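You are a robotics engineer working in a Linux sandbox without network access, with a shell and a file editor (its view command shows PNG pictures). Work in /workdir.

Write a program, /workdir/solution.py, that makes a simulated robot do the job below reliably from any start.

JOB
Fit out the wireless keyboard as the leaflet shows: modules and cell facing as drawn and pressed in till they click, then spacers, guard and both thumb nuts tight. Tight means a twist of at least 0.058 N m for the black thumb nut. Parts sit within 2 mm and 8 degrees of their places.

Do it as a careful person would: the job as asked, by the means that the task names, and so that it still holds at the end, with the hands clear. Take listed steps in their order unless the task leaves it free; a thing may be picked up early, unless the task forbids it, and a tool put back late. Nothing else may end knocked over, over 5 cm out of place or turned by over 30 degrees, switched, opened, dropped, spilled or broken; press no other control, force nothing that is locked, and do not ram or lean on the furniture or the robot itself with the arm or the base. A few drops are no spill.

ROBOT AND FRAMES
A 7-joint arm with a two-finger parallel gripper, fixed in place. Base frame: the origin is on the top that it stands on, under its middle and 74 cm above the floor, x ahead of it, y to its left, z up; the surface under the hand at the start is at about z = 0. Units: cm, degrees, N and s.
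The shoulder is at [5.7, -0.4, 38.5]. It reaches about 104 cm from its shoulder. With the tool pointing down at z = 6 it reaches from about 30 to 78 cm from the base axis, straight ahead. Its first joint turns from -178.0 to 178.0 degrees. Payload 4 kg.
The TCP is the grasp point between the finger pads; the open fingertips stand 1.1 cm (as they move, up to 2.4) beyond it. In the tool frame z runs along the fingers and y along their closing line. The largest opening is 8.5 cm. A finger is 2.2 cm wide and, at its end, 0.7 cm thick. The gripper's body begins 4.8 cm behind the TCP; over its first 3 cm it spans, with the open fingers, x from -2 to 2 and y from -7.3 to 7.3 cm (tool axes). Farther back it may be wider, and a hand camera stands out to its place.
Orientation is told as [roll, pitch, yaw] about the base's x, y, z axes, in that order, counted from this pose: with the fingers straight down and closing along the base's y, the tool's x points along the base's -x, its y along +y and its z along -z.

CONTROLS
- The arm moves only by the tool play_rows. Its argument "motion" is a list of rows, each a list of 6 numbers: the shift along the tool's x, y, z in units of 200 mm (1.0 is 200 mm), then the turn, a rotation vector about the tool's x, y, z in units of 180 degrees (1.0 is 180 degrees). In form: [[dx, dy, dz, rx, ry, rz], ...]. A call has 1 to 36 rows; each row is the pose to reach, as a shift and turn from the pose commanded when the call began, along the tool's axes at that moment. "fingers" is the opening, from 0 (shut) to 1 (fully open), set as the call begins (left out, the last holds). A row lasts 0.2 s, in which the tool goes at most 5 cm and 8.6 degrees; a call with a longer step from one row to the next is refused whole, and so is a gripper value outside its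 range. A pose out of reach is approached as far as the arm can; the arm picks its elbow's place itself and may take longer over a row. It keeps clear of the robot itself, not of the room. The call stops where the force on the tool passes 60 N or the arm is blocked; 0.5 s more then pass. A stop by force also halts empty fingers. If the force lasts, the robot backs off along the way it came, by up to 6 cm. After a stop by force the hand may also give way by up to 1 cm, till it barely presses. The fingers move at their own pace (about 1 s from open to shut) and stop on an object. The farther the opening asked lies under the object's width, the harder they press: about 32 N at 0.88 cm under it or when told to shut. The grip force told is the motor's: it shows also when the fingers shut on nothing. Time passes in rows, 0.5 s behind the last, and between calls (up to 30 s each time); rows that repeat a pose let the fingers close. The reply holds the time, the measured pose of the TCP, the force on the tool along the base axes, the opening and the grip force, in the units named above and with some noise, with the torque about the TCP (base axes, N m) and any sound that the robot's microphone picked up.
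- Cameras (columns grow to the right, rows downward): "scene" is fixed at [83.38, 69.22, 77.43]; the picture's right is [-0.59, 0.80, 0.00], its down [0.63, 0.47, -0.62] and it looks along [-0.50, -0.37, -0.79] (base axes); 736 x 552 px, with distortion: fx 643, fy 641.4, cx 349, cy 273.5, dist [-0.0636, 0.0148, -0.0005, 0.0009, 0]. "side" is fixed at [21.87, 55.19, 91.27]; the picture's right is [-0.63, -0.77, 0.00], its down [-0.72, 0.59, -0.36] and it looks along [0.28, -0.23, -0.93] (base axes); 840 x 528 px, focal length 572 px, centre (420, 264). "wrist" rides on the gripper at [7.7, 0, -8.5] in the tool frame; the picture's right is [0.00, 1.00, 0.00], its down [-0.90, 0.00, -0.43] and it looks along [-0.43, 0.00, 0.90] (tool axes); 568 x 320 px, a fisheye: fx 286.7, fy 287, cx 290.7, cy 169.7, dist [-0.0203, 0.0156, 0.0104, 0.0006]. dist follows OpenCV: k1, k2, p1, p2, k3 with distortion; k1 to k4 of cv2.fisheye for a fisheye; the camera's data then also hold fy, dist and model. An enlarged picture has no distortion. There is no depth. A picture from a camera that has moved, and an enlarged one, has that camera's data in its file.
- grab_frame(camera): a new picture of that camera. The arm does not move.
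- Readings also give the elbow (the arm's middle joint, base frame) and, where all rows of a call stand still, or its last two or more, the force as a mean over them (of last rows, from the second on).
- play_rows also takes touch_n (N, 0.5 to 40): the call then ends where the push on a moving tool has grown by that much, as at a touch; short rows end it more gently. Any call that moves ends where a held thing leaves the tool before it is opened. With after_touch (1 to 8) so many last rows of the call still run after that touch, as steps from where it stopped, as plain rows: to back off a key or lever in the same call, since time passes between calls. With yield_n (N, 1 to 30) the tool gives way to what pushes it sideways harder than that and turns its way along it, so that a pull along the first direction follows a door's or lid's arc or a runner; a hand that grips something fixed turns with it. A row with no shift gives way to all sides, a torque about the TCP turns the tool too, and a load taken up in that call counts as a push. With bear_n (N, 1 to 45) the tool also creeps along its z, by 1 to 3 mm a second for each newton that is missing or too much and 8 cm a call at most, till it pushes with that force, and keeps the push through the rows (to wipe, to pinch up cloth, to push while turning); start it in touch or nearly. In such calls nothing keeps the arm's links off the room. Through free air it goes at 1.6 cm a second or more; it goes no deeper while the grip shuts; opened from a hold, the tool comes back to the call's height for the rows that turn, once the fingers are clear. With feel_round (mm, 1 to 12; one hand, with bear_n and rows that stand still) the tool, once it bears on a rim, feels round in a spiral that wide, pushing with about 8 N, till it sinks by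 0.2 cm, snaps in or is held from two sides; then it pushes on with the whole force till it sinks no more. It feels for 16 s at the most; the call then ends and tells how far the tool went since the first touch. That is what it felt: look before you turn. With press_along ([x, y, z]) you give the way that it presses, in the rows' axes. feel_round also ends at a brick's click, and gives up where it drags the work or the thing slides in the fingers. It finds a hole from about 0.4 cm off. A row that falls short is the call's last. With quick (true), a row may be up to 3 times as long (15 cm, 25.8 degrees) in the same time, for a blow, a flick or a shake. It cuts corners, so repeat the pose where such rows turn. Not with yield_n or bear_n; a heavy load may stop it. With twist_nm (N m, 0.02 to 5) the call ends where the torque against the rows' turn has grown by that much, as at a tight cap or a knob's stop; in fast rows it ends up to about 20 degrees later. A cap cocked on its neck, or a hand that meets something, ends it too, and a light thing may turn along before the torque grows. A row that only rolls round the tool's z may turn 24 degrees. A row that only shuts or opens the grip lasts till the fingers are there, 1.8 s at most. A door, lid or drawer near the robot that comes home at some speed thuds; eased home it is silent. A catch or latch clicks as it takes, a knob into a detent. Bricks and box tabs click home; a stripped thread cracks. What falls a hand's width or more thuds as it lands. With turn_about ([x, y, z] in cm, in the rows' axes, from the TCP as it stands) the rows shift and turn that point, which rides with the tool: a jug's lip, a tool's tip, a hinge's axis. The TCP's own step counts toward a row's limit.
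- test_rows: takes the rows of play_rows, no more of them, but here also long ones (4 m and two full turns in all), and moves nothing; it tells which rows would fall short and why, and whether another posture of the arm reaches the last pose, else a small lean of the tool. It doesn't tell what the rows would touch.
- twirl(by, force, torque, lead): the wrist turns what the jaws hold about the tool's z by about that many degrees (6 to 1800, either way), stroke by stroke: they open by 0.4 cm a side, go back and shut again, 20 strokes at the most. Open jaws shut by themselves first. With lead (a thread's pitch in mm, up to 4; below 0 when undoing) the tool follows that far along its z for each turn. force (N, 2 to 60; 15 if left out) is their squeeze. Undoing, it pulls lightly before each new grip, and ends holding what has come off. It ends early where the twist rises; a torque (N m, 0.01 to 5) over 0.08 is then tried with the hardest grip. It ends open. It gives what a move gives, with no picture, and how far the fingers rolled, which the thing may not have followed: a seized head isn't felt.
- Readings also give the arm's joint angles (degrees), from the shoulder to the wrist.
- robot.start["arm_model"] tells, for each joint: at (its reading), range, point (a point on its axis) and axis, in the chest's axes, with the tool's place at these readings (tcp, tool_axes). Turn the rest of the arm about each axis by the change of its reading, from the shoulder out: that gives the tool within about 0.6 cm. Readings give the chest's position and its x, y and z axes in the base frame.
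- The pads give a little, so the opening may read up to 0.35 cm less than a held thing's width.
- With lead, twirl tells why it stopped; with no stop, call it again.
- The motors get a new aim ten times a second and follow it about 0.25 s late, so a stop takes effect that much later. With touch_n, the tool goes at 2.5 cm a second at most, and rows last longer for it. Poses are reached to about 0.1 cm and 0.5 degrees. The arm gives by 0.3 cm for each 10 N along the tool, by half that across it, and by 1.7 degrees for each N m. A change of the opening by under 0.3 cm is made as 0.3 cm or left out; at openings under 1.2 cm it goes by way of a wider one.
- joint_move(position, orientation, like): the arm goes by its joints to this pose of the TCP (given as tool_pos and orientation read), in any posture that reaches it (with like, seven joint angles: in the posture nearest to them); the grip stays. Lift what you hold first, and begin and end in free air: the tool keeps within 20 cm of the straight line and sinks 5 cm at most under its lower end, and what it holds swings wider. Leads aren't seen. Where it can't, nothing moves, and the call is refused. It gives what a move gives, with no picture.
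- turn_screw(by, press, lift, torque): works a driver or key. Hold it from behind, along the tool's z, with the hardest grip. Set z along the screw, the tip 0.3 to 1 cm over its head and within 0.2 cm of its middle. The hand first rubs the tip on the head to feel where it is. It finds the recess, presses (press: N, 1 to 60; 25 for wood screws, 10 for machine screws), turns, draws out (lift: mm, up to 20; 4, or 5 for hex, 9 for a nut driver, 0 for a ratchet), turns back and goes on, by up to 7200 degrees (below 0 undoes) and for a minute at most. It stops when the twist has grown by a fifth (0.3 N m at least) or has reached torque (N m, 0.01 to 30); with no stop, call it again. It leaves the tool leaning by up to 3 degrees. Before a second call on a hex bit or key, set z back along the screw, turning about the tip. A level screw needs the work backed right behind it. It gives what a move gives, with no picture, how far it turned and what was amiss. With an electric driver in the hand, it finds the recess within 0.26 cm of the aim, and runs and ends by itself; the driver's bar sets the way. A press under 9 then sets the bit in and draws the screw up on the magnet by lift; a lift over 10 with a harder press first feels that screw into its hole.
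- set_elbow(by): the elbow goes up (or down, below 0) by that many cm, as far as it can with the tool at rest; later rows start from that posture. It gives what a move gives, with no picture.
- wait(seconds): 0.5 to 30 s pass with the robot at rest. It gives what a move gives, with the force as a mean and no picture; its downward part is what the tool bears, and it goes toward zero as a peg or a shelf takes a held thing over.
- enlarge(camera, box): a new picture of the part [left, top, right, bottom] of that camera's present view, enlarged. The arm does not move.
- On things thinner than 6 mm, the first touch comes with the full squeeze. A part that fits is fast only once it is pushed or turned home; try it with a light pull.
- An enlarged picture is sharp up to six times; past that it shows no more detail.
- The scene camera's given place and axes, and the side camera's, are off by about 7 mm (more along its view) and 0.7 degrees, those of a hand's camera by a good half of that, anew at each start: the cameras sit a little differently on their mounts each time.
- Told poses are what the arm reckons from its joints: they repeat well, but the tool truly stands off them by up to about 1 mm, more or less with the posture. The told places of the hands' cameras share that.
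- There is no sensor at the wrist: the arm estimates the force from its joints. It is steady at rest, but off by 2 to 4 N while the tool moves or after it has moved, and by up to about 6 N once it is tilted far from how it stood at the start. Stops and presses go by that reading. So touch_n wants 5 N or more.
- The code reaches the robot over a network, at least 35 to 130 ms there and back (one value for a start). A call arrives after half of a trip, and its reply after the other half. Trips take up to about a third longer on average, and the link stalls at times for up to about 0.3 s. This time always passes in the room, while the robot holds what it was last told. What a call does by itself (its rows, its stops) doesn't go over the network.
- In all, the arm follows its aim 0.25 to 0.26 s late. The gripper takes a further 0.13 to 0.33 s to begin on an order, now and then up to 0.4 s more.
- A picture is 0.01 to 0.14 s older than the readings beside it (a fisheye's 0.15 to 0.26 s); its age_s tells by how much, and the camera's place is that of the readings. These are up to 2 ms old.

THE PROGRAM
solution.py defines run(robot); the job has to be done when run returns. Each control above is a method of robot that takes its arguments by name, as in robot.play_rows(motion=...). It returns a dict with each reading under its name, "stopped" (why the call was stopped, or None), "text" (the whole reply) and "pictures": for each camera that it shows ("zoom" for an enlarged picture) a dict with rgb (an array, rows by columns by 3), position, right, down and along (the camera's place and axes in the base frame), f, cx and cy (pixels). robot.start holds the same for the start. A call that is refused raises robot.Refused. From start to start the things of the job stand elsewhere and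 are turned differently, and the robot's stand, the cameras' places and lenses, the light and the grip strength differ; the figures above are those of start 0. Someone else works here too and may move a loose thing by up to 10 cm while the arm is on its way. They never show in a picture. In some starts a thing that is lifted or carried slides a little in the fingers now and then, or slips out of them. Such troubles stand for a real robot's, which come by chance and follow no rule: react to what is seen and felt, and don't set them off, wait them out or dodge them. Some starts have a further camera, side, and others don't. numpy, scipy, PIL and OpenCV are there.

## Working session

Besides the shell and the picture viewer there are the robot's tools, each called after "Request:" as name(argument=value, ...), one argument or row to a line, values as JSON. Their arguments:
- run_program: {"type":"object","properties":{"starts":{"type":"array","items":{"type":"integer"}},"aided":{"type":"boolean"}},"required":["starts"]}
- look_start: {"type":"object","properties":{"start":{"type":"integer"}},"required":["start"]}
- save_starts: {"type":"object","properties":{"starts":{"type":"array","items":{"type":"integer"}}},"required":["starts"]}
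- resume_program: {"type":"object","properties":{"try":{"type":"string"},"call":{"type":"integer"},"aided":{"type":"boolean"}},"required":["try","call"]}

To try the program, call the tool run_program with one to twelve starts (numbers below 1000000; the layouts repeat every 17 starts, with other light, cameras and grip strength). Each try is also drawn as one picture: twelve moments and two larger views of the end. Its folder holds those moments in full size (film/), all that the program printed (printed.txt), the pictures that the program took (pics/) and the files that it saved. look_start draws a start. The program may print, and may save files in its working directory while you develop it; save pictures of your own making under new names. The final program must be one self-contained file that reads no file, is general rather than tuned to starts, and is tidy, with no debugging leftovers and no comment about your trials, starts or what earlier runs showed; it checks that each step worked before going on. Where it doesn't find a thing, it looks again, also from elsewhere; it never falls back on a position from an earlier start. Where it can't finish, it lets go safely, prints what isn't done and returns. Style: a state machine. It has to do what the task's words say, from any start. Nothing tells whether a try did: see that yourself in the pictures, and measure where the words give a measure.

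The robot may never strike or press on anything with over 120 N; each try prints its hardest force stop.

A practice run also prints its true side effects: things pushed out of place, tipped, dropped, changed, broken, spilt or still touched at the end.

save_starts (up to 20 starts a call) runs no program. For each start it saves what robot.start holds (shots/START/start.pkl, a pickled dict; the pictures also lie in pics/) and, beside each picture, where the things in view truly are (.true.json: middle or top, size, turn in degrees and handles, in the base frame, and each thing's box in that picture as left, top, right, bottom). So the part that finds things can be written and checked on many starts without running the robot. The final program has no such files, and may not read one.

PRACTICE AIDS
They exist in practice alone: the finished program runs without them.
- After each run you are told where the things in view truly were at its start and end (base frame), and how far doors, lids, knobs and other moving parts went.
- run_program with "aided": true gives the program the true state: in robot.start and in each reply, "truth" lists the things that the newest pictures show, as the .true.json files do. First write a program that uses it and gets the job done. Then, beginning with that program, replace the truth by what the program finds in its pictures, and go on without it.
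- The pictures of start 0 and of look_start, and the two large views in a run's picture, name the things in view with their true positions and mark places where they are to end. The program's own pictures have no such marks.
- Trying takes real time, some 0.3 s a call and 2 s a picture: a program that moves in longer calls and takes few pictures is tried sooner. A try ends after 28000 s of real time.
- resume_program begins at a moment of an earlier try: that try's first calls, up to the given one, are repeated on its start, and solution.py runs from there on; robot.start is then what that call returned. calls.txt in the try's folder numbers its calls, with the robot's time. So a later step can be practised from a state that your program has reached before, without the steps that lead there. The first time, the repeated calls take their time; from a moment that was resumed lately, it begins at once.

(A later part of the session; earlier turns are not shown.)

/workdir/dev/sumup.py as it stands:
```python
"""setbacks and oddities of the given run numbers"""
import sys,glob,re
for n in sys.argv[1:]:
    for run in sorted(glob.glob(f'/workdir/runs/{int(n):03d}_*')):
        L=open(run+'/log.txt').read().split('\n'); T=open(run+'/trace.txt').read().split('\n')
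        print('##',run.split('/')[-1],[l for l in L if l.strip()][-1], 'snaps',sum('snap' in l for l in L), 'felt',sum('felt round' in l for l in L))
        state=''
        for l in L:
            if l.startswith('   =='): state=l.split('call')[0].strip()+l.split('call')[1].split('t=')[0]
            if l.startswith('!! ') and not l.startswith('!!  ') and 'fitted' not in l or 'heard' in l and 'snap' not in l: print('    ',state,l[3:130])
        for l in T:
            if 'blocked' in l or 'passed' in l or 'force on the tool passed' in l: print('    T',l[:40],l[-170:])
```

```bash
cd /workdir; python dev/sumup.py 58; grep -n -B22 -A16 "met something" runs/058_start192/log.txt | cut -c1-200; grep -c FAULT runs/058*/log.txt
```

```text
## 058_start186 !! The keyboard is fitted out. snaps 4 felt 0
## 058_start187 !! The keyboard is fitted out. snaps 4 felt 1
     == [15] 171 pick red module  pick: the red module is not where it was
## 058_start188 !! The keyboard is fitted out. snaps 4 felt 0
     == [4] 99 pick blue module  pick: the blue module is not where it was
## 058_start189 !! The keyboard is fitted out. snaps 4 felt 0
     == [62] 424 pick guard  pick: stopped in row 6: the held thing left the tool; the commanded pose is now the measured one
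## 058_start190 !! The keyboard is fitted out. snaps 4 felt 1
## 058_start191 !! The keyboard is fitted out. snaps 4 felt 0
     == [72] 446 lay_down right thumb nut  lay_down: stopped in row 24: the held thing left the tool; the commanded pose is now the measured one
## 058_start192 !! The keyboard is fitted out. snaps 4 felt 0
     == [19] 204 press_home red module  press_home: the fingers met something on the way down
## 058_start193 !! The keyboard is fitted out. snaps 4 felt 1
## 058_start194 !! The keyboard is fitted out. snaps 4 felt 1
## 058_start195 !! The keyboard is fitted out. snaps 4 felt 0
## 058_start196 !! The keyboard is fitted out. snaps 4 felt 1
     == [4] 99 pick blue module  pick: the blue module is not where it was
     == [24] 235 lay_down purple module  lay_down: stopped in row 7: the held thing left the tool; the commanded pose is now the measured one
     == [69] 457 line_up left thumb nut  line_up: the left thumb nut has slid in the fingers
## 058_start197 !! The keyboard is fitted out. snaps 4 felt 2
     == [4] 101 pick blue module  pick: the blue module is not where it was
     == [8] 144 lay_down blue module  lay_down: stopped in row 13: the held thing left the tool; the commanded pose is now the measured one
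48-   lay work 1.0 then 0.02 lean 0 [-13.5    7.5    1.88] 1 (pic 42)
49-   held support 0.86 [-0.    0.    0.   -0.4  -0.2  -0.27]
50-   touched 0.12
51-   == [14] call 162 locate red module t=276 (pic 43) (pic 44)
52-   examine red module: credit 2.82 support 0.72 tilt 0 yaw -90 [40.48  4.21  1.92] 1
53-   == [15] call 168 pick red module t=282
54-   grasp width 1.6 open 2.7 lean 0 work 0.0 cost 0.02 (pic 45)
55-   hover support 0.88 [-0.   -0.04  0.02  0.01  0.11  0.11]
56-   shut 1.6 33.7 (pic 46)
57-   held support 0.72 [-0.   -0.03  0.   -0.4  -0.2   0.25]
58-   == [16] call 184 bring red module t=307
59-   == [17] call 187 line_up red module t=315 (pic 47)
60-   held support 0.70 [ 0.    0.   -0.01 -0.42 -0.5  -0.48] (pic 48)
61-   held support 0.72 [ 0.01 -0.   -0.01 -0.21  0.14 -0.16] (pic 49)
62-   keyboard support 0.97 [-0.01 -0.01 -0.02] [ 0.   -0.01 -0.02  0.    0.01 -0.01]
63-   == [18] call 195 set_down red module t=323
64-   touch True landing 0.43 [ 0.06 -0.02  0.5  -0.19  0.01 -0.08]
65-   plug 16 [ 0.05 -0.01  0.47] [-3.6, 1.0, 15.8]
66-   plug 22 [0.01 0.02 0.21] [-1.3, 1.2, 18.0] (pic 50)
67-   stands support 0.83 [-0.03  0.04  0.01  0.5   0.29 -0.47]
68-   == [19] call 204 press_home red module t=336
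69-   top 1.18
70:!! press_home: the fingers met something on the way down
71-   == [20] call 208 recover red module t=344
72-   == [21] call 209 locate red module t=347 (pic 51) (pic 52)
73-   examine red module: credit 1.93 support 0.86 tilt 0 yaw 45 [57.38  9.57  3.47] 2
74-   == [22] call 215 press_home red module t=354
75-   top 0.17
76-!!     ['heard: snap']
77-   bear 24 -0.1 [-5.5, -2.0, 21.4]
78-   eased -0.06 [-0.5, -0.3, 4.9]
79-   == [23] call 222 check red module t=373 (pic 53)
80-   stands support 0.87 [-0.03  0.05  0.02 -0.18 -0.06  0.25]
81-   == [24] call 224 end_step red module t=374
82-   == [25] call 224 begin_step purple module t=374
83-   == [26] call 224 pick purple module t=374
84-   grasp width 1.4 open 2.5 lean 8 work 1.0 cost 1.35 (pic 54)
85-   hover support 0.90 [ 0.01  0.03 -0.    0.    0.01  0.15]
86-   floor felt; spare 0.04 growth 0.04 change -0.01
runs/058_start186/log.txt:0
runs/058_start187/log.txt:0
runs/058_start188/log.txt:0
runs/058_start189/log.txt:0
runs/058_start190/log.txt:0
runs/058_start191/log.txt:0
runs/058_start192/log.txt:0
runs/058_start193/log.txt:0
runs/058_start194/log.txt:0
runs/058_start195/log.txt:0
runs/058_start196/log.txt:0
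runs/058_start197/log.txt:0
```

```bash
cd /workdir && grep -n "^20[0-9] \|^21[5-9] " runs/058_start192/trace.txt | cut -c1-300
```

```text
166:200 t=332.6 play_rows 3 [0. 0. 0. 0. 0. 0.] {'fingers': 0.27} -> [57.42, 9.56, 5.33] [-0.8, 0.0, -45.5] F[0.4, 0.9, 2.4] M[-0.21, 0.14, 0.01] o=2.28  
167:201 t=333.6 wait 0  {'seconds': 0.5} -> [57.42, 9.56, 5.34] [-0.8, 0.0, -45.5] F[0.2, 0.7, 2.4] M[-0.17, 0.12, 0.01] o=2.28  
168:202 t=335.4 play_rows 6 [ 0.   -0.05 -3.5   0.    0.    0.  ] {} -> [57.13, 9.5, 8.72] [-1.2, 0.4, -45.5] F[-2.0, -0.6, -1.1] M[0.03, -0.25, 0.12] o=2.28  
169:203 t=336.4 wait 0  {'seconds': 0.5} -> [57.13, 9.5, 8.69] [-1.2, 0.4, -45.5] F[-1.8, -0.7, -0.7] M[0.03, -0.24, 0.12] o=2.28  
171:205 t=338.3 play_rows 3 [0. 0. 0. 0. 0. 0.] {'fingers': 0.0} -> [57.13, 9.5, 8.69] [-1.2, 0.4, -45.5] F[-1.7, -0.7, -1.0] M[0.04, -0.22, 0.12] o=0.0  
172:206 t=339.5 play_rows 3 [-0.38  0.18 -0.76 -1.2  -0.4  -0.46] {} -> [57.61, 9.33, 9.46] [-0.1, 0.1, -45.0] F[-2.2, 1.0, -0.2] M[-0.12, -0.37, -0.05] o=0.0  
173:207 t=340.5 play_rows 2 [ 0.07 -0.02  0.02 -0.1  -0.1   0.03] {} -> [57.54, 9.32, 9.44] [-0.2, 0.1, -45.0] F[-2.8, -2.4, -0.8] M[0.4, -0.41, 0.05] o=0.0  
174:208 t=343.8 play_rows 20 [-0.01  0.01  3.7   0.    0.    0.  ] {'touch_n': 6.5} -> [57.56, 9.34, 7.12] [-0.2, 0.1, -45.0] F[-1.2, -0.8, 1.9] M[0.19, -0.1, 0.05] o=0.0 stopped in row 14: the force on the tool changed by as much as was asked; the commanded pose now lies on the row's line, as far a
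176:209 t=346.9 play_rows 13 [ 0.01 -0.01 -3.5   0.    0.    0.  ] {'touch_n': 12} -> [57.58, 9.37, 10.63] [-0.1, 0.1, -45.0] F[-3.5, -1.6, -2.1] M[0.12, -0.56, -0.06] o=0.0  
183:216 t=358.9 play_rows 3 [0. 0. 0. 0. 0. 0.] {'fingers': 0.0} -> [63.41, 8.67, 13.88] [0.0, -15.0, -79.9] F[-3.3, -1.7, 1.8] M[0.29, -0.35, 0.22] o=0.0  
184:217 t=362.3 joint_move 0  {} -> [57.52, 9.39, 9.46] [-0.1, -0.2, -45.1] F[0.2, -1.8, 3.7] M[0.35, 0.0, 0.06] o=0.0  
185:218 t=366.9 play_rows 20 [0.01 0.01 3.7  0.   0.   0.  ] {'touch_n': 6.5} -> [57.57, 9.4, 6.11] [-0.2, -0.1, -45.1] F[-3.0, -1.8, 7.6] M[0.23, -0.09, 0.09] o=0.0  
186:219 t=368.2 play_rows 4 [0. 0. 0. 0. 0. 0.] {'bear_n': 24, 'yield_n': 2} -> [57.56, 9.42, 5.84] [0.2, -0.4, -45.1] F[-5.5, -2.0, 21.4] M[0.03, -0.18, 0.13] o=0.0  ['heard: snap']
```

```bash
cd /workdir && grep -h "twirl" runs/058_start19[0-2]/trace.txt | cut -c1-420 | head -14; grep -h "twirl" runs/058_start190/log.txt | cut -c1-260
```

```text
417 t=723.5 twirl 0  {'by': 720, 'force': 15, 'torque': 0.1, 'lead': 0.7} -> [54.44, 33.84, 7.67] [0.6, -0.5, 164.6] F[-2.2, -0.9, 0.0] M[0.03, -0.5, -0.11] o=2.48  
418 t=782.3 twirl 0  {'by': 720, 'force': 15, 'torque': 0.1, 'lead': 0.7} -> [54.42, 33.87, 7.55] [1.4, -0.8, 164.2] F[-1.9, -1.3, 1.2] M[0.26, -0.33, -0.13] o=2.48  
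419 t=841.3 twirl 0  {'by': 720, 'force': 15, 'torque': 0.1, 'lead': 0.7} -> [54.48, 33.89, 7.47] [2.0, -0.8, 163.7] F[-1.3, -2.7, 2.0] M[0.37, -0.46, 0.0] o=2.48  
420 t=854.2 twirl 0  {'by': 720, 'force': 15, 'torque': 0.1, 'lead': 0.7} -> [54.48, 33.91, 7.47] [1.6, 0.3, 130.7] F[-1.0, -1.4, 1.1] M[0.2, -0.27, -0.07] o=2.48 the twist at the wrist rose to the torque asked for 
421 t=866.0 twirl 0  {'by': 120, 'force': 15, 'torque': 0.1, 'lead': 0.7} -> [54.47, 33.9, 7.45] [1.1, 0.2, 128.9] F[-1.8, -1.4, -0.3] M[0.07, -0.49, -0.01] o=2.48 the twist at the wrist rose to the torque asked for 
449 t=958.9 twirl 0  {'by': 720, 'force': 15, 'torque': 0.1, 'lead': 0.7} -> [35.63, 33.82, 7.52] [-0.7, -0.4, 134.8] F[-1.3, -1.7, 1.3] M[0.31, -0.39, -0.05] o=2.48  
450 t=1018.4 twirl 0  {'by': 720, 'force': 15, 'torque': 0.1, 'lead': 0.7} -> [35.58, 33.84, 7.43] [-1.0, -0.5, 134.1] F[-1.7, -0.1, 0.3] M[-0.05, -0.33, 0.05] o=2.48  
451 t=1077.6 twirl 0  {'by': 720, 'force': 15, 'torque': 0.1, 'lead': 0.7} -> [35.61, 33.83, 7.38] [-1.2, -0.5, 133.8] F[-1.8, -0.7, 1.2] M[0.03, -0.36, 0.04] o=2.48  
452 t=1092.0 twirl 0  {'by': 720, 'force': 15, 'torque': 0.1, 'lead': 0.7} -> [35.64, 33.82, 7.36] [-1.0, -0.5, 152.2] F[0.2, -1.5, -0.3] M[0.27, -0.06, -0.01] o=2.48 the twist at the wrist rose to the torque asked for 
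453 t=1103.8 twirl 0  {'by': 120, 'force': 15, 'torque': 0.1, 'lead': 0.7} -> [35.63, 33.83, 7.35] [-0.7, -0.6, 149.3] F[-2.0, -0.3, -0.2] M[0.12, -0.4, 0.04] o=2.48 the twist at the wrist rose to the torque asked for 
426 t=721.0 twirl 0  {'by': 720, 'force': 15, 'torque': 0.1, 'lead': 0.7} -> [49.0, 1.3, 7.62] [-0.9, -0.5, 44.9] F[-1.6, -0.3, -0.3] M[0.13, -0.28, -0.13] o=2.52  
427 t=779.4 twirl 0  {'by': 720, 'force': 15, 'torque': 0.1, 'lead': 0.7} -> [48.97, 1.3, 7.54] [-1.1, -0.4, 44.5] F[1.9, -1.1, -0.5] M[0.21, 0.14, -0.17] o=2.52  
428 t=837.4 twirl 0  {'by': 720, 'force': 15, 'torque': 0.1, 'lead': 0.7} -> [48.99, 1.35, 7.5] [-1.4, -0.7, 44.6] F[0.0, -0.5, 0.3] M[0.12, -0.17, -0.11] o=2.52  
429 t=850.1 twirl 0  {'by': 720, 'force': 15, 'torque': 0.1, 'lead': 0.7} -> [48.99, 1.34, 7.46] [-1.0, -1.3, 18.5] F[-1.1, 0.8, -0.4] M[-0.07, -0.3, -0.05] o=2.52 the twist at the wrist rose to the torque asked for 
   twirl 720.0 None 7.67
   twirl 720.0 None 7.55
   twirl 720.0 None 7.47
   twirl 12.0 the twist at the wrist rose to the torque asked for 7.47
   twirl 1.0 the twist at the wrist rose to the torque asked for 7.45
   twirl 720.0 None 7.52
   twirl 720.0 None 7.43
   twirl 720.0 None 7.38
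   twirl 38.0 the twist at the wrist rose to the torque asked for 7.36
   twirl 1.0 the twist at the wrist rose to the torque asked for 7.35
```

View /workdir/runs/058_start189/film.png

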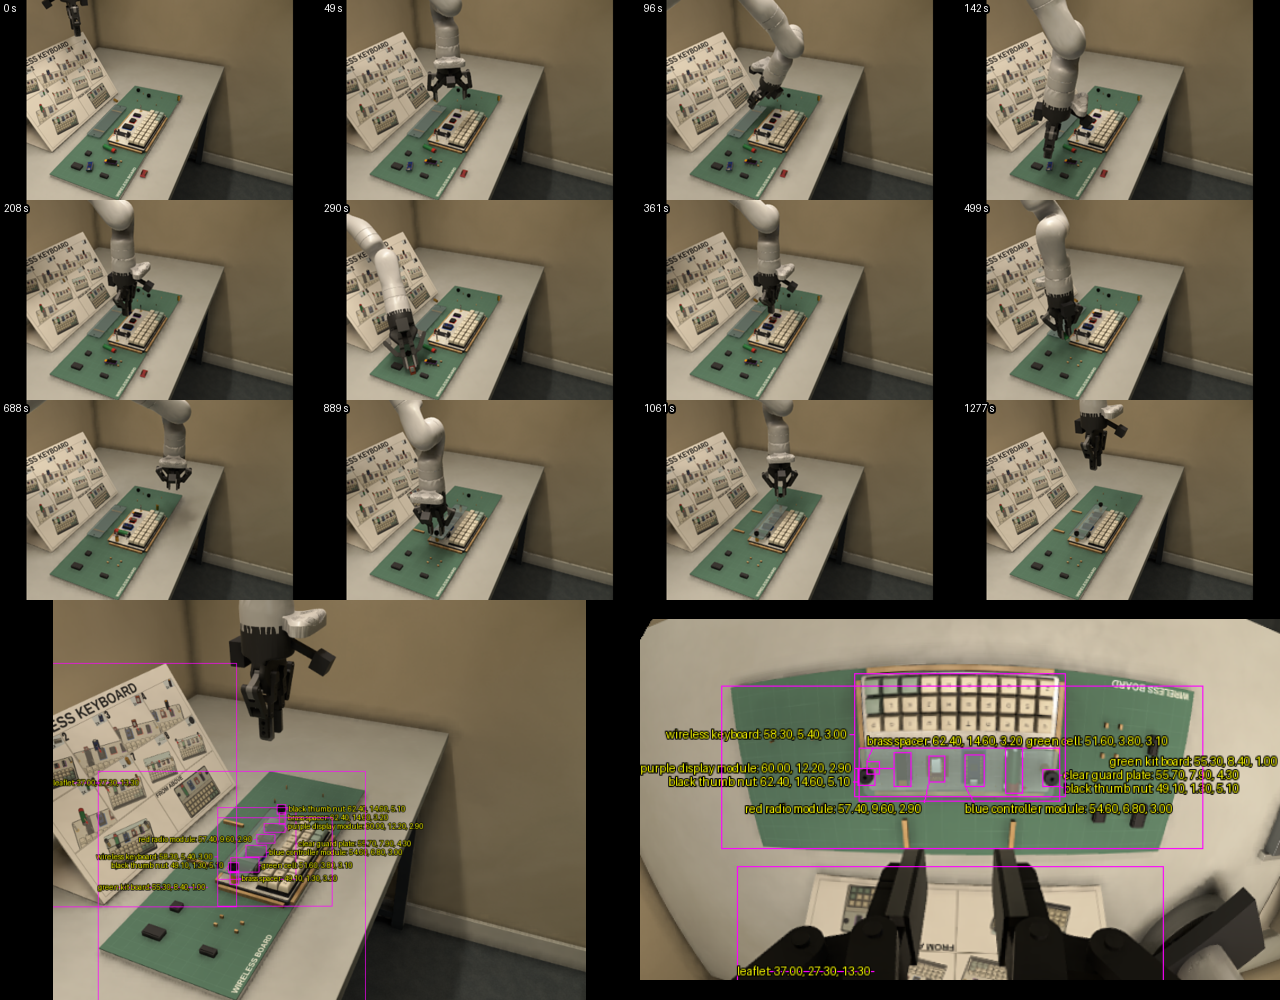

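Request:
run_program(
  starts=[198,199,200,201,202,203,204,205,206,207,208,209],
)

```text
start 198: the program ran to its end; ended at 1218 s after 492 calls; force stops 0; side effects: none; picture: runs/059_start198/film.png
truly, at the start (base frame, cm): clear guard plate middle [45.7, 17.9, 1.9], turned 45.0 degrees; brass spacer middle [54.7, 29.7, 2.0], turned -49.0 degrees; brass spacer middle [57.8, 33.2, 2.0], turned -144.0 degrees; blue controller module middle [31.2, -4.6, 1.6], turned 11.0 degrees; red radio module middle [30.4, 5.4, 1.6], turned 77.0 degrees; purple display module middle [51.0, -8.0, 0.6], turned -87.0 degrees; green cell middle [39.5, 1.4, 1.7], turned 79.0 degrees; black thumb nut middle [59.0, 26.7, 1.7], turned 167.0 degrees; black thumb nut middle [60.2, 21.6, 1.7], turned -2.0 degrees; leaflet middle [37.8, 36.0, 13.3], turned 44.0 degrees; green kit board middle [51.8, 11.9, 1.0], turned 45.0 degrees; wireless keyboard middle [54.7, 8.9, 3.0], turned 45.0 degrees
truly, at the end (base frame, cm): clear guard plate middle [52.3, 11.5, 4.3], turned 45.0 degrees; brass spacer middle [58.9, 18.2, 3.2], turned -74.0 degrees; brass spacer middle [45.6, 4.9, 3.2], turned -135.0 degrees; blue controller module middle [51.1, 10.4, 3.0], turned 45.0 degrees; red radio module middle [53.9, 13.1, 2.9], turned 45.0 degrees; purple display module middle [56.5, 15.7, 2.9], turned 45.0 degrees; green cell middle [48.1, 7.4, 3.1], turned 45.0 degrees; black thumb nut middle [45.6, 4.9, 5.1], turned 120.0 degrees; black thumb nut middle [58.9, 18.1, 5.1], turned -33.0 degrees; wireless keyboard middle [54.8, 9.0, 3.0], turned 45.0 degrees; green kit board middle [51.8, 11.9, 1.0], turned 45.0 degrees; leaflet middle [37.8, 36.0, 13.3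], turned 44.0 degrees
The keyboard is fitted out.

start 199: the simulator could not run this start; take another

start 200: the program ran to its end; ended at 1128 s after 465 calls; force stops 0; side effects: none; picture: runs/059_start200/film.png
truly, at the start (base frame, cm): clear guard plate middle [38.7, 10.8, 1.9], turned 45.0 degrees; brass spacer middle [58.6, 10.1, 2.0], turned 62.0 degrees; brass spacer middle [62.4, 20.7, 2.0], turned 56.0 degrees; blue controller module middle [26.3, 2.1, 1.6], turned -167.0 degrees; red radio module middle [32.6, -10.8, 1.6], turned 75.0 degrees; purple display module middle [35.4, -18.4, 1.6], turned 73.0 degrees; green cell middle [39.0, -11.2, 1.7], turned -13.0 degrees; black thumb nut middle [56.9, 26.8, 1.7], turned -74.0 degrees; black thumb nut middle [55.2, 13.2, 1.7], turned -22.0 degrees; wireless keyboard middle [47.7, 1.8, 3.0], turned 45.0 degrees; green kit board middle [44.7, 4.8, 1.0], turned 45.0 degrees
truly, at the end (base frame, cm): clear guard plate middle [45.1, 4.4, 4.3], turned 45.0 degrees; brass spacer middle [51.7, 11.0, 3.2], turned 62.0 degrees; brass spacer middle [38.5, -2.2, 3.2], turned 44.0 degrees; blue controller module middle [43.9, 3.3, 3.0], turned 45.0 degrees; red radio module middle [46.7, 6.0, 2.9], turned 45.0 degrees; purple display module middle [49.4, 8.7, 2.9], turned 45.0 degrees; green cell middle [41.0, 0.3, 3.1], turned 45.0 degrees; black thumb nut middle [38.4, -2.2, 5.1], turned -109.0 degrees; black thumb nut middle [51.8, 11.1, 5.1], turned -61.0 degrees; wireless keyboard middle [47.6, 1.9, 3.0], turned 45.0 degrees; green kit board middle [44.7, 4.8, 1.0], turned 45.0 degrees; leaflet middle [28.2, 25.7, 13.3], turned 46.0 degrees
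The keyboard is fitted out.

start 201: the program ran to its end; ended at 1315 s after 522 calls; force stops 0; side effects: none; picture: runs/059_start201/film.png
truly, at the start (base frame, cm): clear guard plate middle [45.0, 24.7, 1.9], turned 180.0 degrees; brass spacer middle [25.4, 43.3, 2.0], turned -25.0 degrees; brass spacer middle [24.1, 25.0, 2.0], turned -142.0 degrees; blue controller module middle [58.7, 24.9, 1.6], turned -118.0 degrees; red radio module middle [67.8, 44.2, 1.6], turned -46.0 degrees; purple display module middle [65.5, 27.1, 1.6], turned 32.0 degrees; green cell middle [59.2, 40.8, 1.7], turned 109.0 degrees; black thumb nut middle [22.4, 19.0, 0.8], turned -77.0 degrees; black thumb nut middle [29.3, 38.2, 1.7], turned 167.0 degrees; wireless keyboard middle [45.0, 37.4, 3.0], turned 180.0 degrees; green kit board middle [45.0, 33.2, 1.0], turned 180.0 degrees; leaflet middle [53.5, 6.8, 13.3], turned 173.0 degrees
truly, at the end (base frame, cm): clear guard plate middle [45.0, 33.8, 4.3], turned -180.0 degrees; brass spacer middle [35.7, 33.8, 3.2], turned 0.0 degrees; brass spacer middle [54.4, 33.8, 3.2], turned -180.0 degrees; blue controller module middle [46.6, 33.7, 3.0], turned -180.0 degrees; red radio module middle [42.7, 33.8, 2.9], turned 180.0 degrees; purple display module middle [39.0, 33.7, 2.9], turned -180.0 degrees; green cell middle [50.8, 33.8, 3.1], turned -180.0 degrees; black thumb nut middle [35.6, 33.7, 5.1], turned 116.0 degrees; black thumb nut middle [54.4, 33.8, 5.1], turned 121.0 degrees; wireless keyboard middle [45.0, 37.4, 3.0], turned -180.0 degrees; green kit board middle [45.0, 33.2, 1.0], turned 180.0 degrees; leaflet middle [53.5, 6.8, 13.3], turned 173.0 degrees
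The keyboard is fitted out.

start 202: the program ran to its end; ended at 1171 s after 489 calls; force stops 0; side effects: none; picture: runs/059_start202/film.png
truly, at the start (base frame, cm): clear guard plate middle [29.7, 45.0, 1.9], turned 90.0 degrees; brass spacer middle [30.6, 65.5, 2.0], turned -84.0 degrees; brass spacer middle [24.3, 60.5, 0.5], turned 90.0 degrees; blue controller module middle [28.4, 31.3, 1.6], turned 110.0 degrees; red radio module middle [38.6, 24.8, 1.6], turned -117.0 degrees; purple display module middle [33.3, 14.8, 0.7], turned -4.0 degrees; green cell middle [42.8, 30.7, 1.7], turned -178.0 degrees; black thumb nut middle [37.5, 64.5, 1.7], turned -155.0 degrees; black thumb nut middle [41.1, 65.8, 1.7], turned 76.0 degrees; wireless keyboard middle [42.4, 45.0, 3.0], turned 90.0 degrees; green kit board middle [38.2, 45.0, 1.0], turned 90.0 degrees; leaflet middle [12.0, 35.2, 13.3], turned 83.0 degrees
truly, at the end (base frame, cm): clear guard plate middle [38.8, 45.0, 4.3], turned 90.0 degrees; brass spacer middle [38.8, 54.4, 3.2], turned -90.0 degrees; brass spacer middle [38.7, 35.6, 3.2], turned 135.0 degrees; blue controller module middle [38.8, 43.4, 3.0], turned 90.0 degrees; red radio module middle [38.8, 47.3, 2.9], turned 90.0 degrees; purple display module middle [38.8, 51.0, 2.9], turned 90.0 degrees; green cell middle [38.8, 39.2, 3.1], turned 90.0 degrees; black thumb nut middle [38.8, 35.6, 5.1], turned 157.0 degrees; black thumb nut middle [38.8, 54.4, 5.1], turned 5.0 degrees; wireless keyboard middle [42.4, 45.0, 3.0], turned 90.0 degrees; green kit board middle [38.2, 45.0, 1.0], turned 90.0 degrees; leaflet middle [12.0, 35.2, 13.3], turned 83.0 degrees
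The keyboard is fitted out.

start 203: the program ran to its end; ended at 1046 s after 422 calls; force stops 0; side effects: none; picture: runs/059_start203/film.png
truly, at the start (base frame, cm): clear guard plate middle [42.2, 21.4, 1.9], turned 45.0 degrees; brass spacer middle [53.8, 31.3, 2.0], turned 65.0 degrees; brass spacer middle [62.5, 27.9, 2.0], turned 46.0 degrees; blue controller module middle [36.8, -2.0, 1.6], turned 94.0 degrees; red radio module middle [41.8, -4.7, 1.6], turned -50.0 degrees; purple display module middle [33.7, -7.8, 1.6], turned 166.0 degrees; green cell middle [45.9, -0.8, 1.7], turned -124.0 degrees; black thumb nut middle [67.7, 24.8, 1.7], turned -55.0 degrees; black thumb nut middle [54.4, 37.5, 1.7], turned -10.0 degrees; leaflet middle [26.3, 29.9, 13.3], turned 45.0 degrees
truly, at the end (base frame, cm): clear guard plate middle [48.7, 15.0, 4.3], turned 45.0 degrees; brass spacer middle [42.0, 8.4, 3.2], turned 106.0 degrees; brass spacer middle [55.3, 21.7, 3.2], turned 46.0 degrees; blue controller module middle [47.5, 13.9, 3.0], turned 45.0 degrees; red radio module middle [50.3, 16.6, 2.9], turned 45.0 degrees; purple display module middle [52.9, 19.3, 2.9], turned 45.0 degrees; green cell middle [44.5, 10.9, 3.1], turned 45.0 degrees; black thumb nut middle [55.3, 21.7, 5.1], turned -98.0 degrees; black thumb nut middle [42.0, 8.4, 5.1], turned -50.0 degrees; wireless keyboard middle [51.2, 12.5, 3.0], turned 45.0 degrees; green kit board middle [48.2, 15.4, 1.0], turned 45.0 degrees; leaflet middle [26.3, 29.9, 13.3], turned 45.0 degrees
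The keyboard is fitted out.

start 204: the program ran to its end; ended at 1194 s after 488 calls; force stops 0; side effects: none; picture: runs/059_start204/film.png
truly, at the start (base frame, cm): clear guard plate middle [45.0, 24.7, 1.9], turned 180.0 degrees; brass spacer middle [31.9, 31.4, 2.0], turned -162.0 degrees; brass spacer middle [31.8, 38.6, 2.0], turned -14.0 degrees; blue controller module middle [65.9, 43.3, 1.6], turned 28.0 degrees; red radio module middle [61.1, 24.4, 1.6], turned -95.0 degrees; purple display module middle [66.6, 18.6, 0.6], turned 94.0 degrees; green cell middle [58.6, 32.2, 1.7], turned -168.0 degrees; black thumb nut middle [21.4, 44.3, 1.7], turned -78.0 degrees; black thumb nut middle [32.2, 35.1, 1.7], turned 78.0 degrees; leaflet middle [45.2, 6.6, 13.3], turned -176.0 degrees; green kit board middle [45.0, 33.2, 1.0], turned 180.0 degrees
truly, at the end (base frame, cm): clear guard plate middle [45.1, 33.8, 4.3], turned -180.0 degrees; brass spacer middle [54.4, 33.8, 3.2], turned 180.0 degrees; brass spacer middle [35.6, 33.8, 3.2], turned -12.0 degrees; blue controller module middle [46.6, 33.8, 3.0], turned -180.0 degrees; red radio module middle [42.7, 33.8, 2.9], turned 180.0 degrees; purple display module middle [39.0, 33.8, 2.9], turned -180.0 degrees; green cell middle [50.8, 33.8, 3.1], turned 180.0 degrees; black thumb nut middle [35.6, 33.8, 5.1], turned -107.0 degrees; black thumb nut middle [54.4, 33.8, 5.1], turned 43.0 degrees; wireless keyboard middle [45.0, 37.4, 3.0], turned -180.0 degrees; green kit board middle [45.0, 33.2, 1.0], turned 180.0 degrees; leaflet middle [45.2, 6.6, 13.3], turned -176.0 degrees
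The keyboard is fitted out.

start 205: the program ran to its end; ended at 1193 s after 488 calls; force stops 0; side effects: none; picture: runs/059_start205/film.png
truly, at the start (base frame, cm): clear guard plate middle [45.0, 24.7, 1.9], turned 180.0 degrees; brass spacer middle [27.9, 22.9, 2.0], turned 25.0 degrees; brass spacer middle [20.6, 41.6, 2.0], turned 60.0 degrees; blue controller module middle [65.1, 42.6, 1.6], turned -6.0 degrees; red radio module middle [59.3, 23.9, 1.6], turned 10.0 degrees; purple display module middle [70.6, 41.0, 1.6], turned 88.0 degrees; green cell middle [59.4, 36.9, 1.7], turned 11.0 degrees; black thumb nut middle [29.1, 43.0, 1.7], turned 169.0 degrees; black thumb nut middle [21.6, 32.4, 1.7], turned 159.0 degrees; leaflet middle [53.6, 6.2, 13.3], turned -171.0 degrees; green kit board middle [45.0, 33.2, 1.0], turned 180.0 degrees; wireless keyboard middle [45.0, 37.4, 3.0], turned 180.0 degrees
truly, at the end (base frame, cm): clear guard plate middle [45.0, 33.8, 4.3], turned 180.0 degrees; brass spacer middle [54.4, 33.8, 3.2], turned 0.0 degrees; brass spacer middle [35.6, 33.8, 3.2], turned 60.0 degrees; blue controller module middle [46.6, 33.7, 3.0], turned 180.0 degrees; red radio module middle [42.7, 33.8, 2.9], turned 180.0 degrees; purple display module middle [39.0, 33.8, 2.9], turned 180.0 degrees; green cell middle [50.8, 33.8, 3.1], turned 179.0 degrees; black thumb nut middle [35.6, 33.8, 5.1], turned 126.0 degrees; black thumb nut middle [54.4, 33.7, 5.1], turned 125.0 degrees; wireless keyboard middle [45.0, 37.4, 3.0], turned 180.0 degrees; green kit board middle [45.0, 33.2, 1.0], turned 180.0 degrees; leaflet middle [53.6, 6.2, 13.3], turned -171.0 degrees
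bring: stopped in row 5: the held thing left the tool; the commanded pose is now the measured one
The keyboard is fitted out.

start 206: the simulator could not run this start; take another

start 207: the program ran to its end; ended at 1131 s after 453 calls; force stops 0; side effects: none; picture: runs/059_start207/film.png
truly, at the start (base frame, cm): clear guard plate middle [45.0, 24.7, 1.9], turned 180.0 degrees; brass spacer middle [30.2, 43.6, 2.0], turned -84.0 degrees; brass spacer middle [32.7, 30.2, 2.0], turned 75.0 degrees; blue controller module middle [66.5, 43.7, 1.6], turned 13.0 degrees; red radio module middle [66.5, 26.6, 1.6], turned 127.0 degrees; purple display module middle [67.1, 34.2, 1.6], turned -102.0 degrees; green cell middle [60.1, 42.8, 1.7], turned -130.0 degrees; black thumb nut middle [24.4, 33.9, 1.7], turned -14.0 degrees; black thumb nut middle [20.9, 33.6, 1.7], turned 41.0 degrees; wireless keyboard middle [45.0, 37.4, 3.0], turned 180.0 degrees; green kit board middle [45.0, 33.2, 1.0], turned 180.0 degrees
truly, at the end (base frame, cm): clear guard plate middle [45.0, 33.8, 4.3], turned -180.0 degrees; brass spacer middle [35.6, 33.8, 3.2], turned -60.0 degrees; brass spacer middle [54.4, 33.7, 3.2], turned 60.0 degrees; blue controller module middle [46.6, 33.7, 3.0], turned -180.0 degrees; red radio module middle [42.7, 33.7, 2.9], turned 180.0 degrees; purple display module middle [39.0, 33.8, 2.9], turned -180.0 degrees; green cell middle [50.8, 33.7, 3.1], turned 180.0 degrees; black thumb nut middle [35.6, 33.7, 5.1], turned -46.0 degrees; black thumb nut middle [54.4, 33.7, 5.1], turned 3.0 degrees; wireless keyboard middle [45.0, 37.3, 3.0], turned 180.0 degrees; green kit board middle [45.0, 33.2,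 1.0], turned 180.0 degrees; leaflet middle [51.7, 7.6, 13.3], turned -176.0 degrees
The keyboard is fitted out.

start 208: the program ran to its end; ended at 1213 s after 486 calls; force stops 0; side effects: none; picture: runs/059_start208/film.png
truly, at the start (base frame, cm): clear guard plate middle [49.3, 14.4, 1.9], turned 45.0 degrees; brass spacer middle [74.2, 18.0, 2.0], turned 69.0 degrees; brass spacer middle [67.3, 16.0, 2.0], turned -175.0 degrees; blue controller module middle [32.9, 1.1, 1.6], turned -7.0 degrees; red radio module middle [45.7, -13.9, 1.6], turned 49.0 degrees; purple display module middle [40.4, -19.8, 0.6], turned -98.0 degrees; green cell middle [46.6, -5.4, 1.7], turned -64.0 degrees; black thumb nut middle [75.5, 23.1, 1.7], turned -21.0 degrees; black thumb nut middle [71.1, 25.0, 1.7], turned 65.0 degrees; leaflet middle [45.5, 33.9, 13.3], turned 39.0 degrees
truly, at the end (base frame, cm): clear guard plate middle [55.7, 7.9, 4.3], turned 45.0 degrees; brass spacer middle [49.1, 1.3, 3.2], turned 45.0 degrees; brass spacer middle [62.4, 14.6, 3.2], turned -135.0 degrees; blue controller module middle [54.6, 6.8, 3.0], turned 45.0 degrees; red radio module middle [57.4, 9.6, 2.9], turned 45.0 degrees; purple display module middle [60.0, 12.2, 2.9], turned 45.0 degrees; green cell middle [51.6, 3.8, 3.1], turned 45.0 degrees; black thumb nut middle [49.1, 1.3, 5.1], turned -50.0 degrees; black thumb nut middle [62.4, 14.6, 5.1], turned -128.0 degrees; wireless keyboard middle [58.3, 5.4, 3.0], turned 45.0 degrees; green kit board middle [55.3, 8.4, 1.0], turned 45.0 degrees; leaflet middle [45.5, 33.9, 13.3], turned 39.0 degrees
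The keyboard is fitted out.

start 209: the program ran to its end; ended at 1199 s after 505 calls; force stops 0; side effects: none; picture: runs/059_start209/film.png
truly, at the start (base frame, cm): clear guard plate middle [49.3, 14.4, 1.9], turned 45.0 degrees; brass spacer middle [61.7, 32.0, 1.1], turned 171.0 degrees; brass spacer middle [73.5, 13.0, 2.0], turned 27.0 degrees; blue controller module middle [41.3, -2.4, 1.6], turned -127.0 degrees; red radio module middle [39.1, 2.8, 1.6], turned -81.0 degrees; purple display module middle [30.8, 1.6, 1.0], turned -92.0 degrees; green cell middle [45.8, -6.9, 1.7], turned 45.0 degrees; black thumb nut middle [68.2, 22.6, 1.7], turned 153.0 degrees; black thumb nut middle [68.9, 12.7, 1.7], turned -41.0 degrees; wireless keyboard middle [58.3, 5.4, 3.0], turned 45.0 degrees; green kit board middle [55.3, 8.4, 1.0], turned 45.0 degrees; leaflet middle [43.5, 32.6, 13.3], turned 42.0 degrees
truly, at the end (base frame, cm): clear guard plate middle [55.7, 8.0, 4.3], turned 45.0 degrees; brass spacer middle [49.0, 1.2, 3.2], turned -149.0 degrees; brass spacer middle [62.3, 14.6, 3.2], turned 45.0 degrees; blue controller module middle [54.5, 6.8, 3.0], turned 45.0 degrees; red radio module middle [57.3, 9.6, 2.9], turned 45.0 degrees; purple display module middle [59.9, 12.2, 2.9], turned 45.0 degrees; green cell middle [51.6, 3.8, 3.1], turned 45.0 degrees; black thumb nut middle [49.0, 1.3, 5.1], turned 118.0 degrees; black thumb nut middle [62.3, 14.6, 5.1], turned -80.0 degrees; wireless keyboard middle [58.2, 5.4, 3.0], turned 45.0 degrees; green kit board middle [55.3, 8.4, 1.0], turned 45.0 degrees; leaflet middle [43.5, 32.6, 13.3], turned 42.0 degrees
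pick: the left spacer is not where it was
The keyboard is fitted out.
```

```bash
cd /workdir; python dev/sumup.py 59; grep -l FAULT runs/059*/log.txt
```

```text
## 059_start198 !! The keyboard is fitted out. snaps 4 felt 0
## 059_start200 !! The keyboard is fitted out. snaps 4 felt 0
## 059_start201 !! The keyboard is fitted out. snaps 4 felt 1
## 059_start202 !! The keyboard is fitted out. snaps 4 felt 2
## 059_start203 !! The keyboard is fitted out. snaps 4 felt 0
## 059_start204 !! The keyboard is fitted out. snaps 4 felt 1
## 059_start205 !! The keyboard is fitted out. snaps 4 felt 1
     == [64] 409 bring left thumb nut  bring: stopped in row 5: the held thing left the tool; the commanded pose is now the measured one
## 059_start207 !! The keyboard is fitted out. snaps 4 felt 3
## 059_start208 !! The keyboard is fitted out. snaps 4 felt 1
## 059_start209 !! The keyboard is fitted out. snaps 4 felt 1
     == [42] 315 pick left spacer  pick: the left spacer is not where it was
```

```bash
cd /workdir && ls -la runs | tail -15; ls -la runs/059_start199 runs/059_start206 2>&1 | head -20; df -h . | tail -1; du -sh runs
```

```text
drwxr-xr-x   4 agent agent 4096 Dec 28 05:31 058_start193
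drwxr-xr-x   4 agent agent 4096 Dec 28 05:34 058_start194
drwxr-xr-x   4 agent agent 4096 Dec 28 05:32 058_start195
drwxr-xr-x   4 agent agent 4096 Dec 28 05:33 058_start196
drwxr-xr-x   4 agent agent 4096 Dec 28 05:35 058_start197
drwxr-xr-x   4 agent agent 4096 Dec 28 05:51 059_start198
drwxr-xr-x   4 agent agent 4096 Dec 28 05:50 059_start200
drwxr-xr-x   4 agent agent 4096 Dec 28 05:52 059_start201
drwxr-xr-x   4 agent agent 4096 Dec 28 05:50 059_start202
drwxr-xr-x   4 agent agent 4096 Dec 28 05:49 059_start203
drwxr-xr-x   4 agent agent 4096 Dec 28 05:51 059_start204
drwxr-xr-x   4 agent agent 4096 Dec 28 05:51 059_start205
drwxr-xr-x   4 agent agent 4096 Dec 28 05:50 059_start207
drwxr-xr-x   4 agent agent 4096 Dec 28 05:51 059_start208
drwxr-xr-x   4 agent agent 4096 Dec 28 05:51 059_start209
ls: cannot access 'runs/059_start199': No such file or directory
ls: cannot access 'runs/059_start206': No such file or directory
/dev/vda        252G   12G   70G  14% /
9.5G	runs
```

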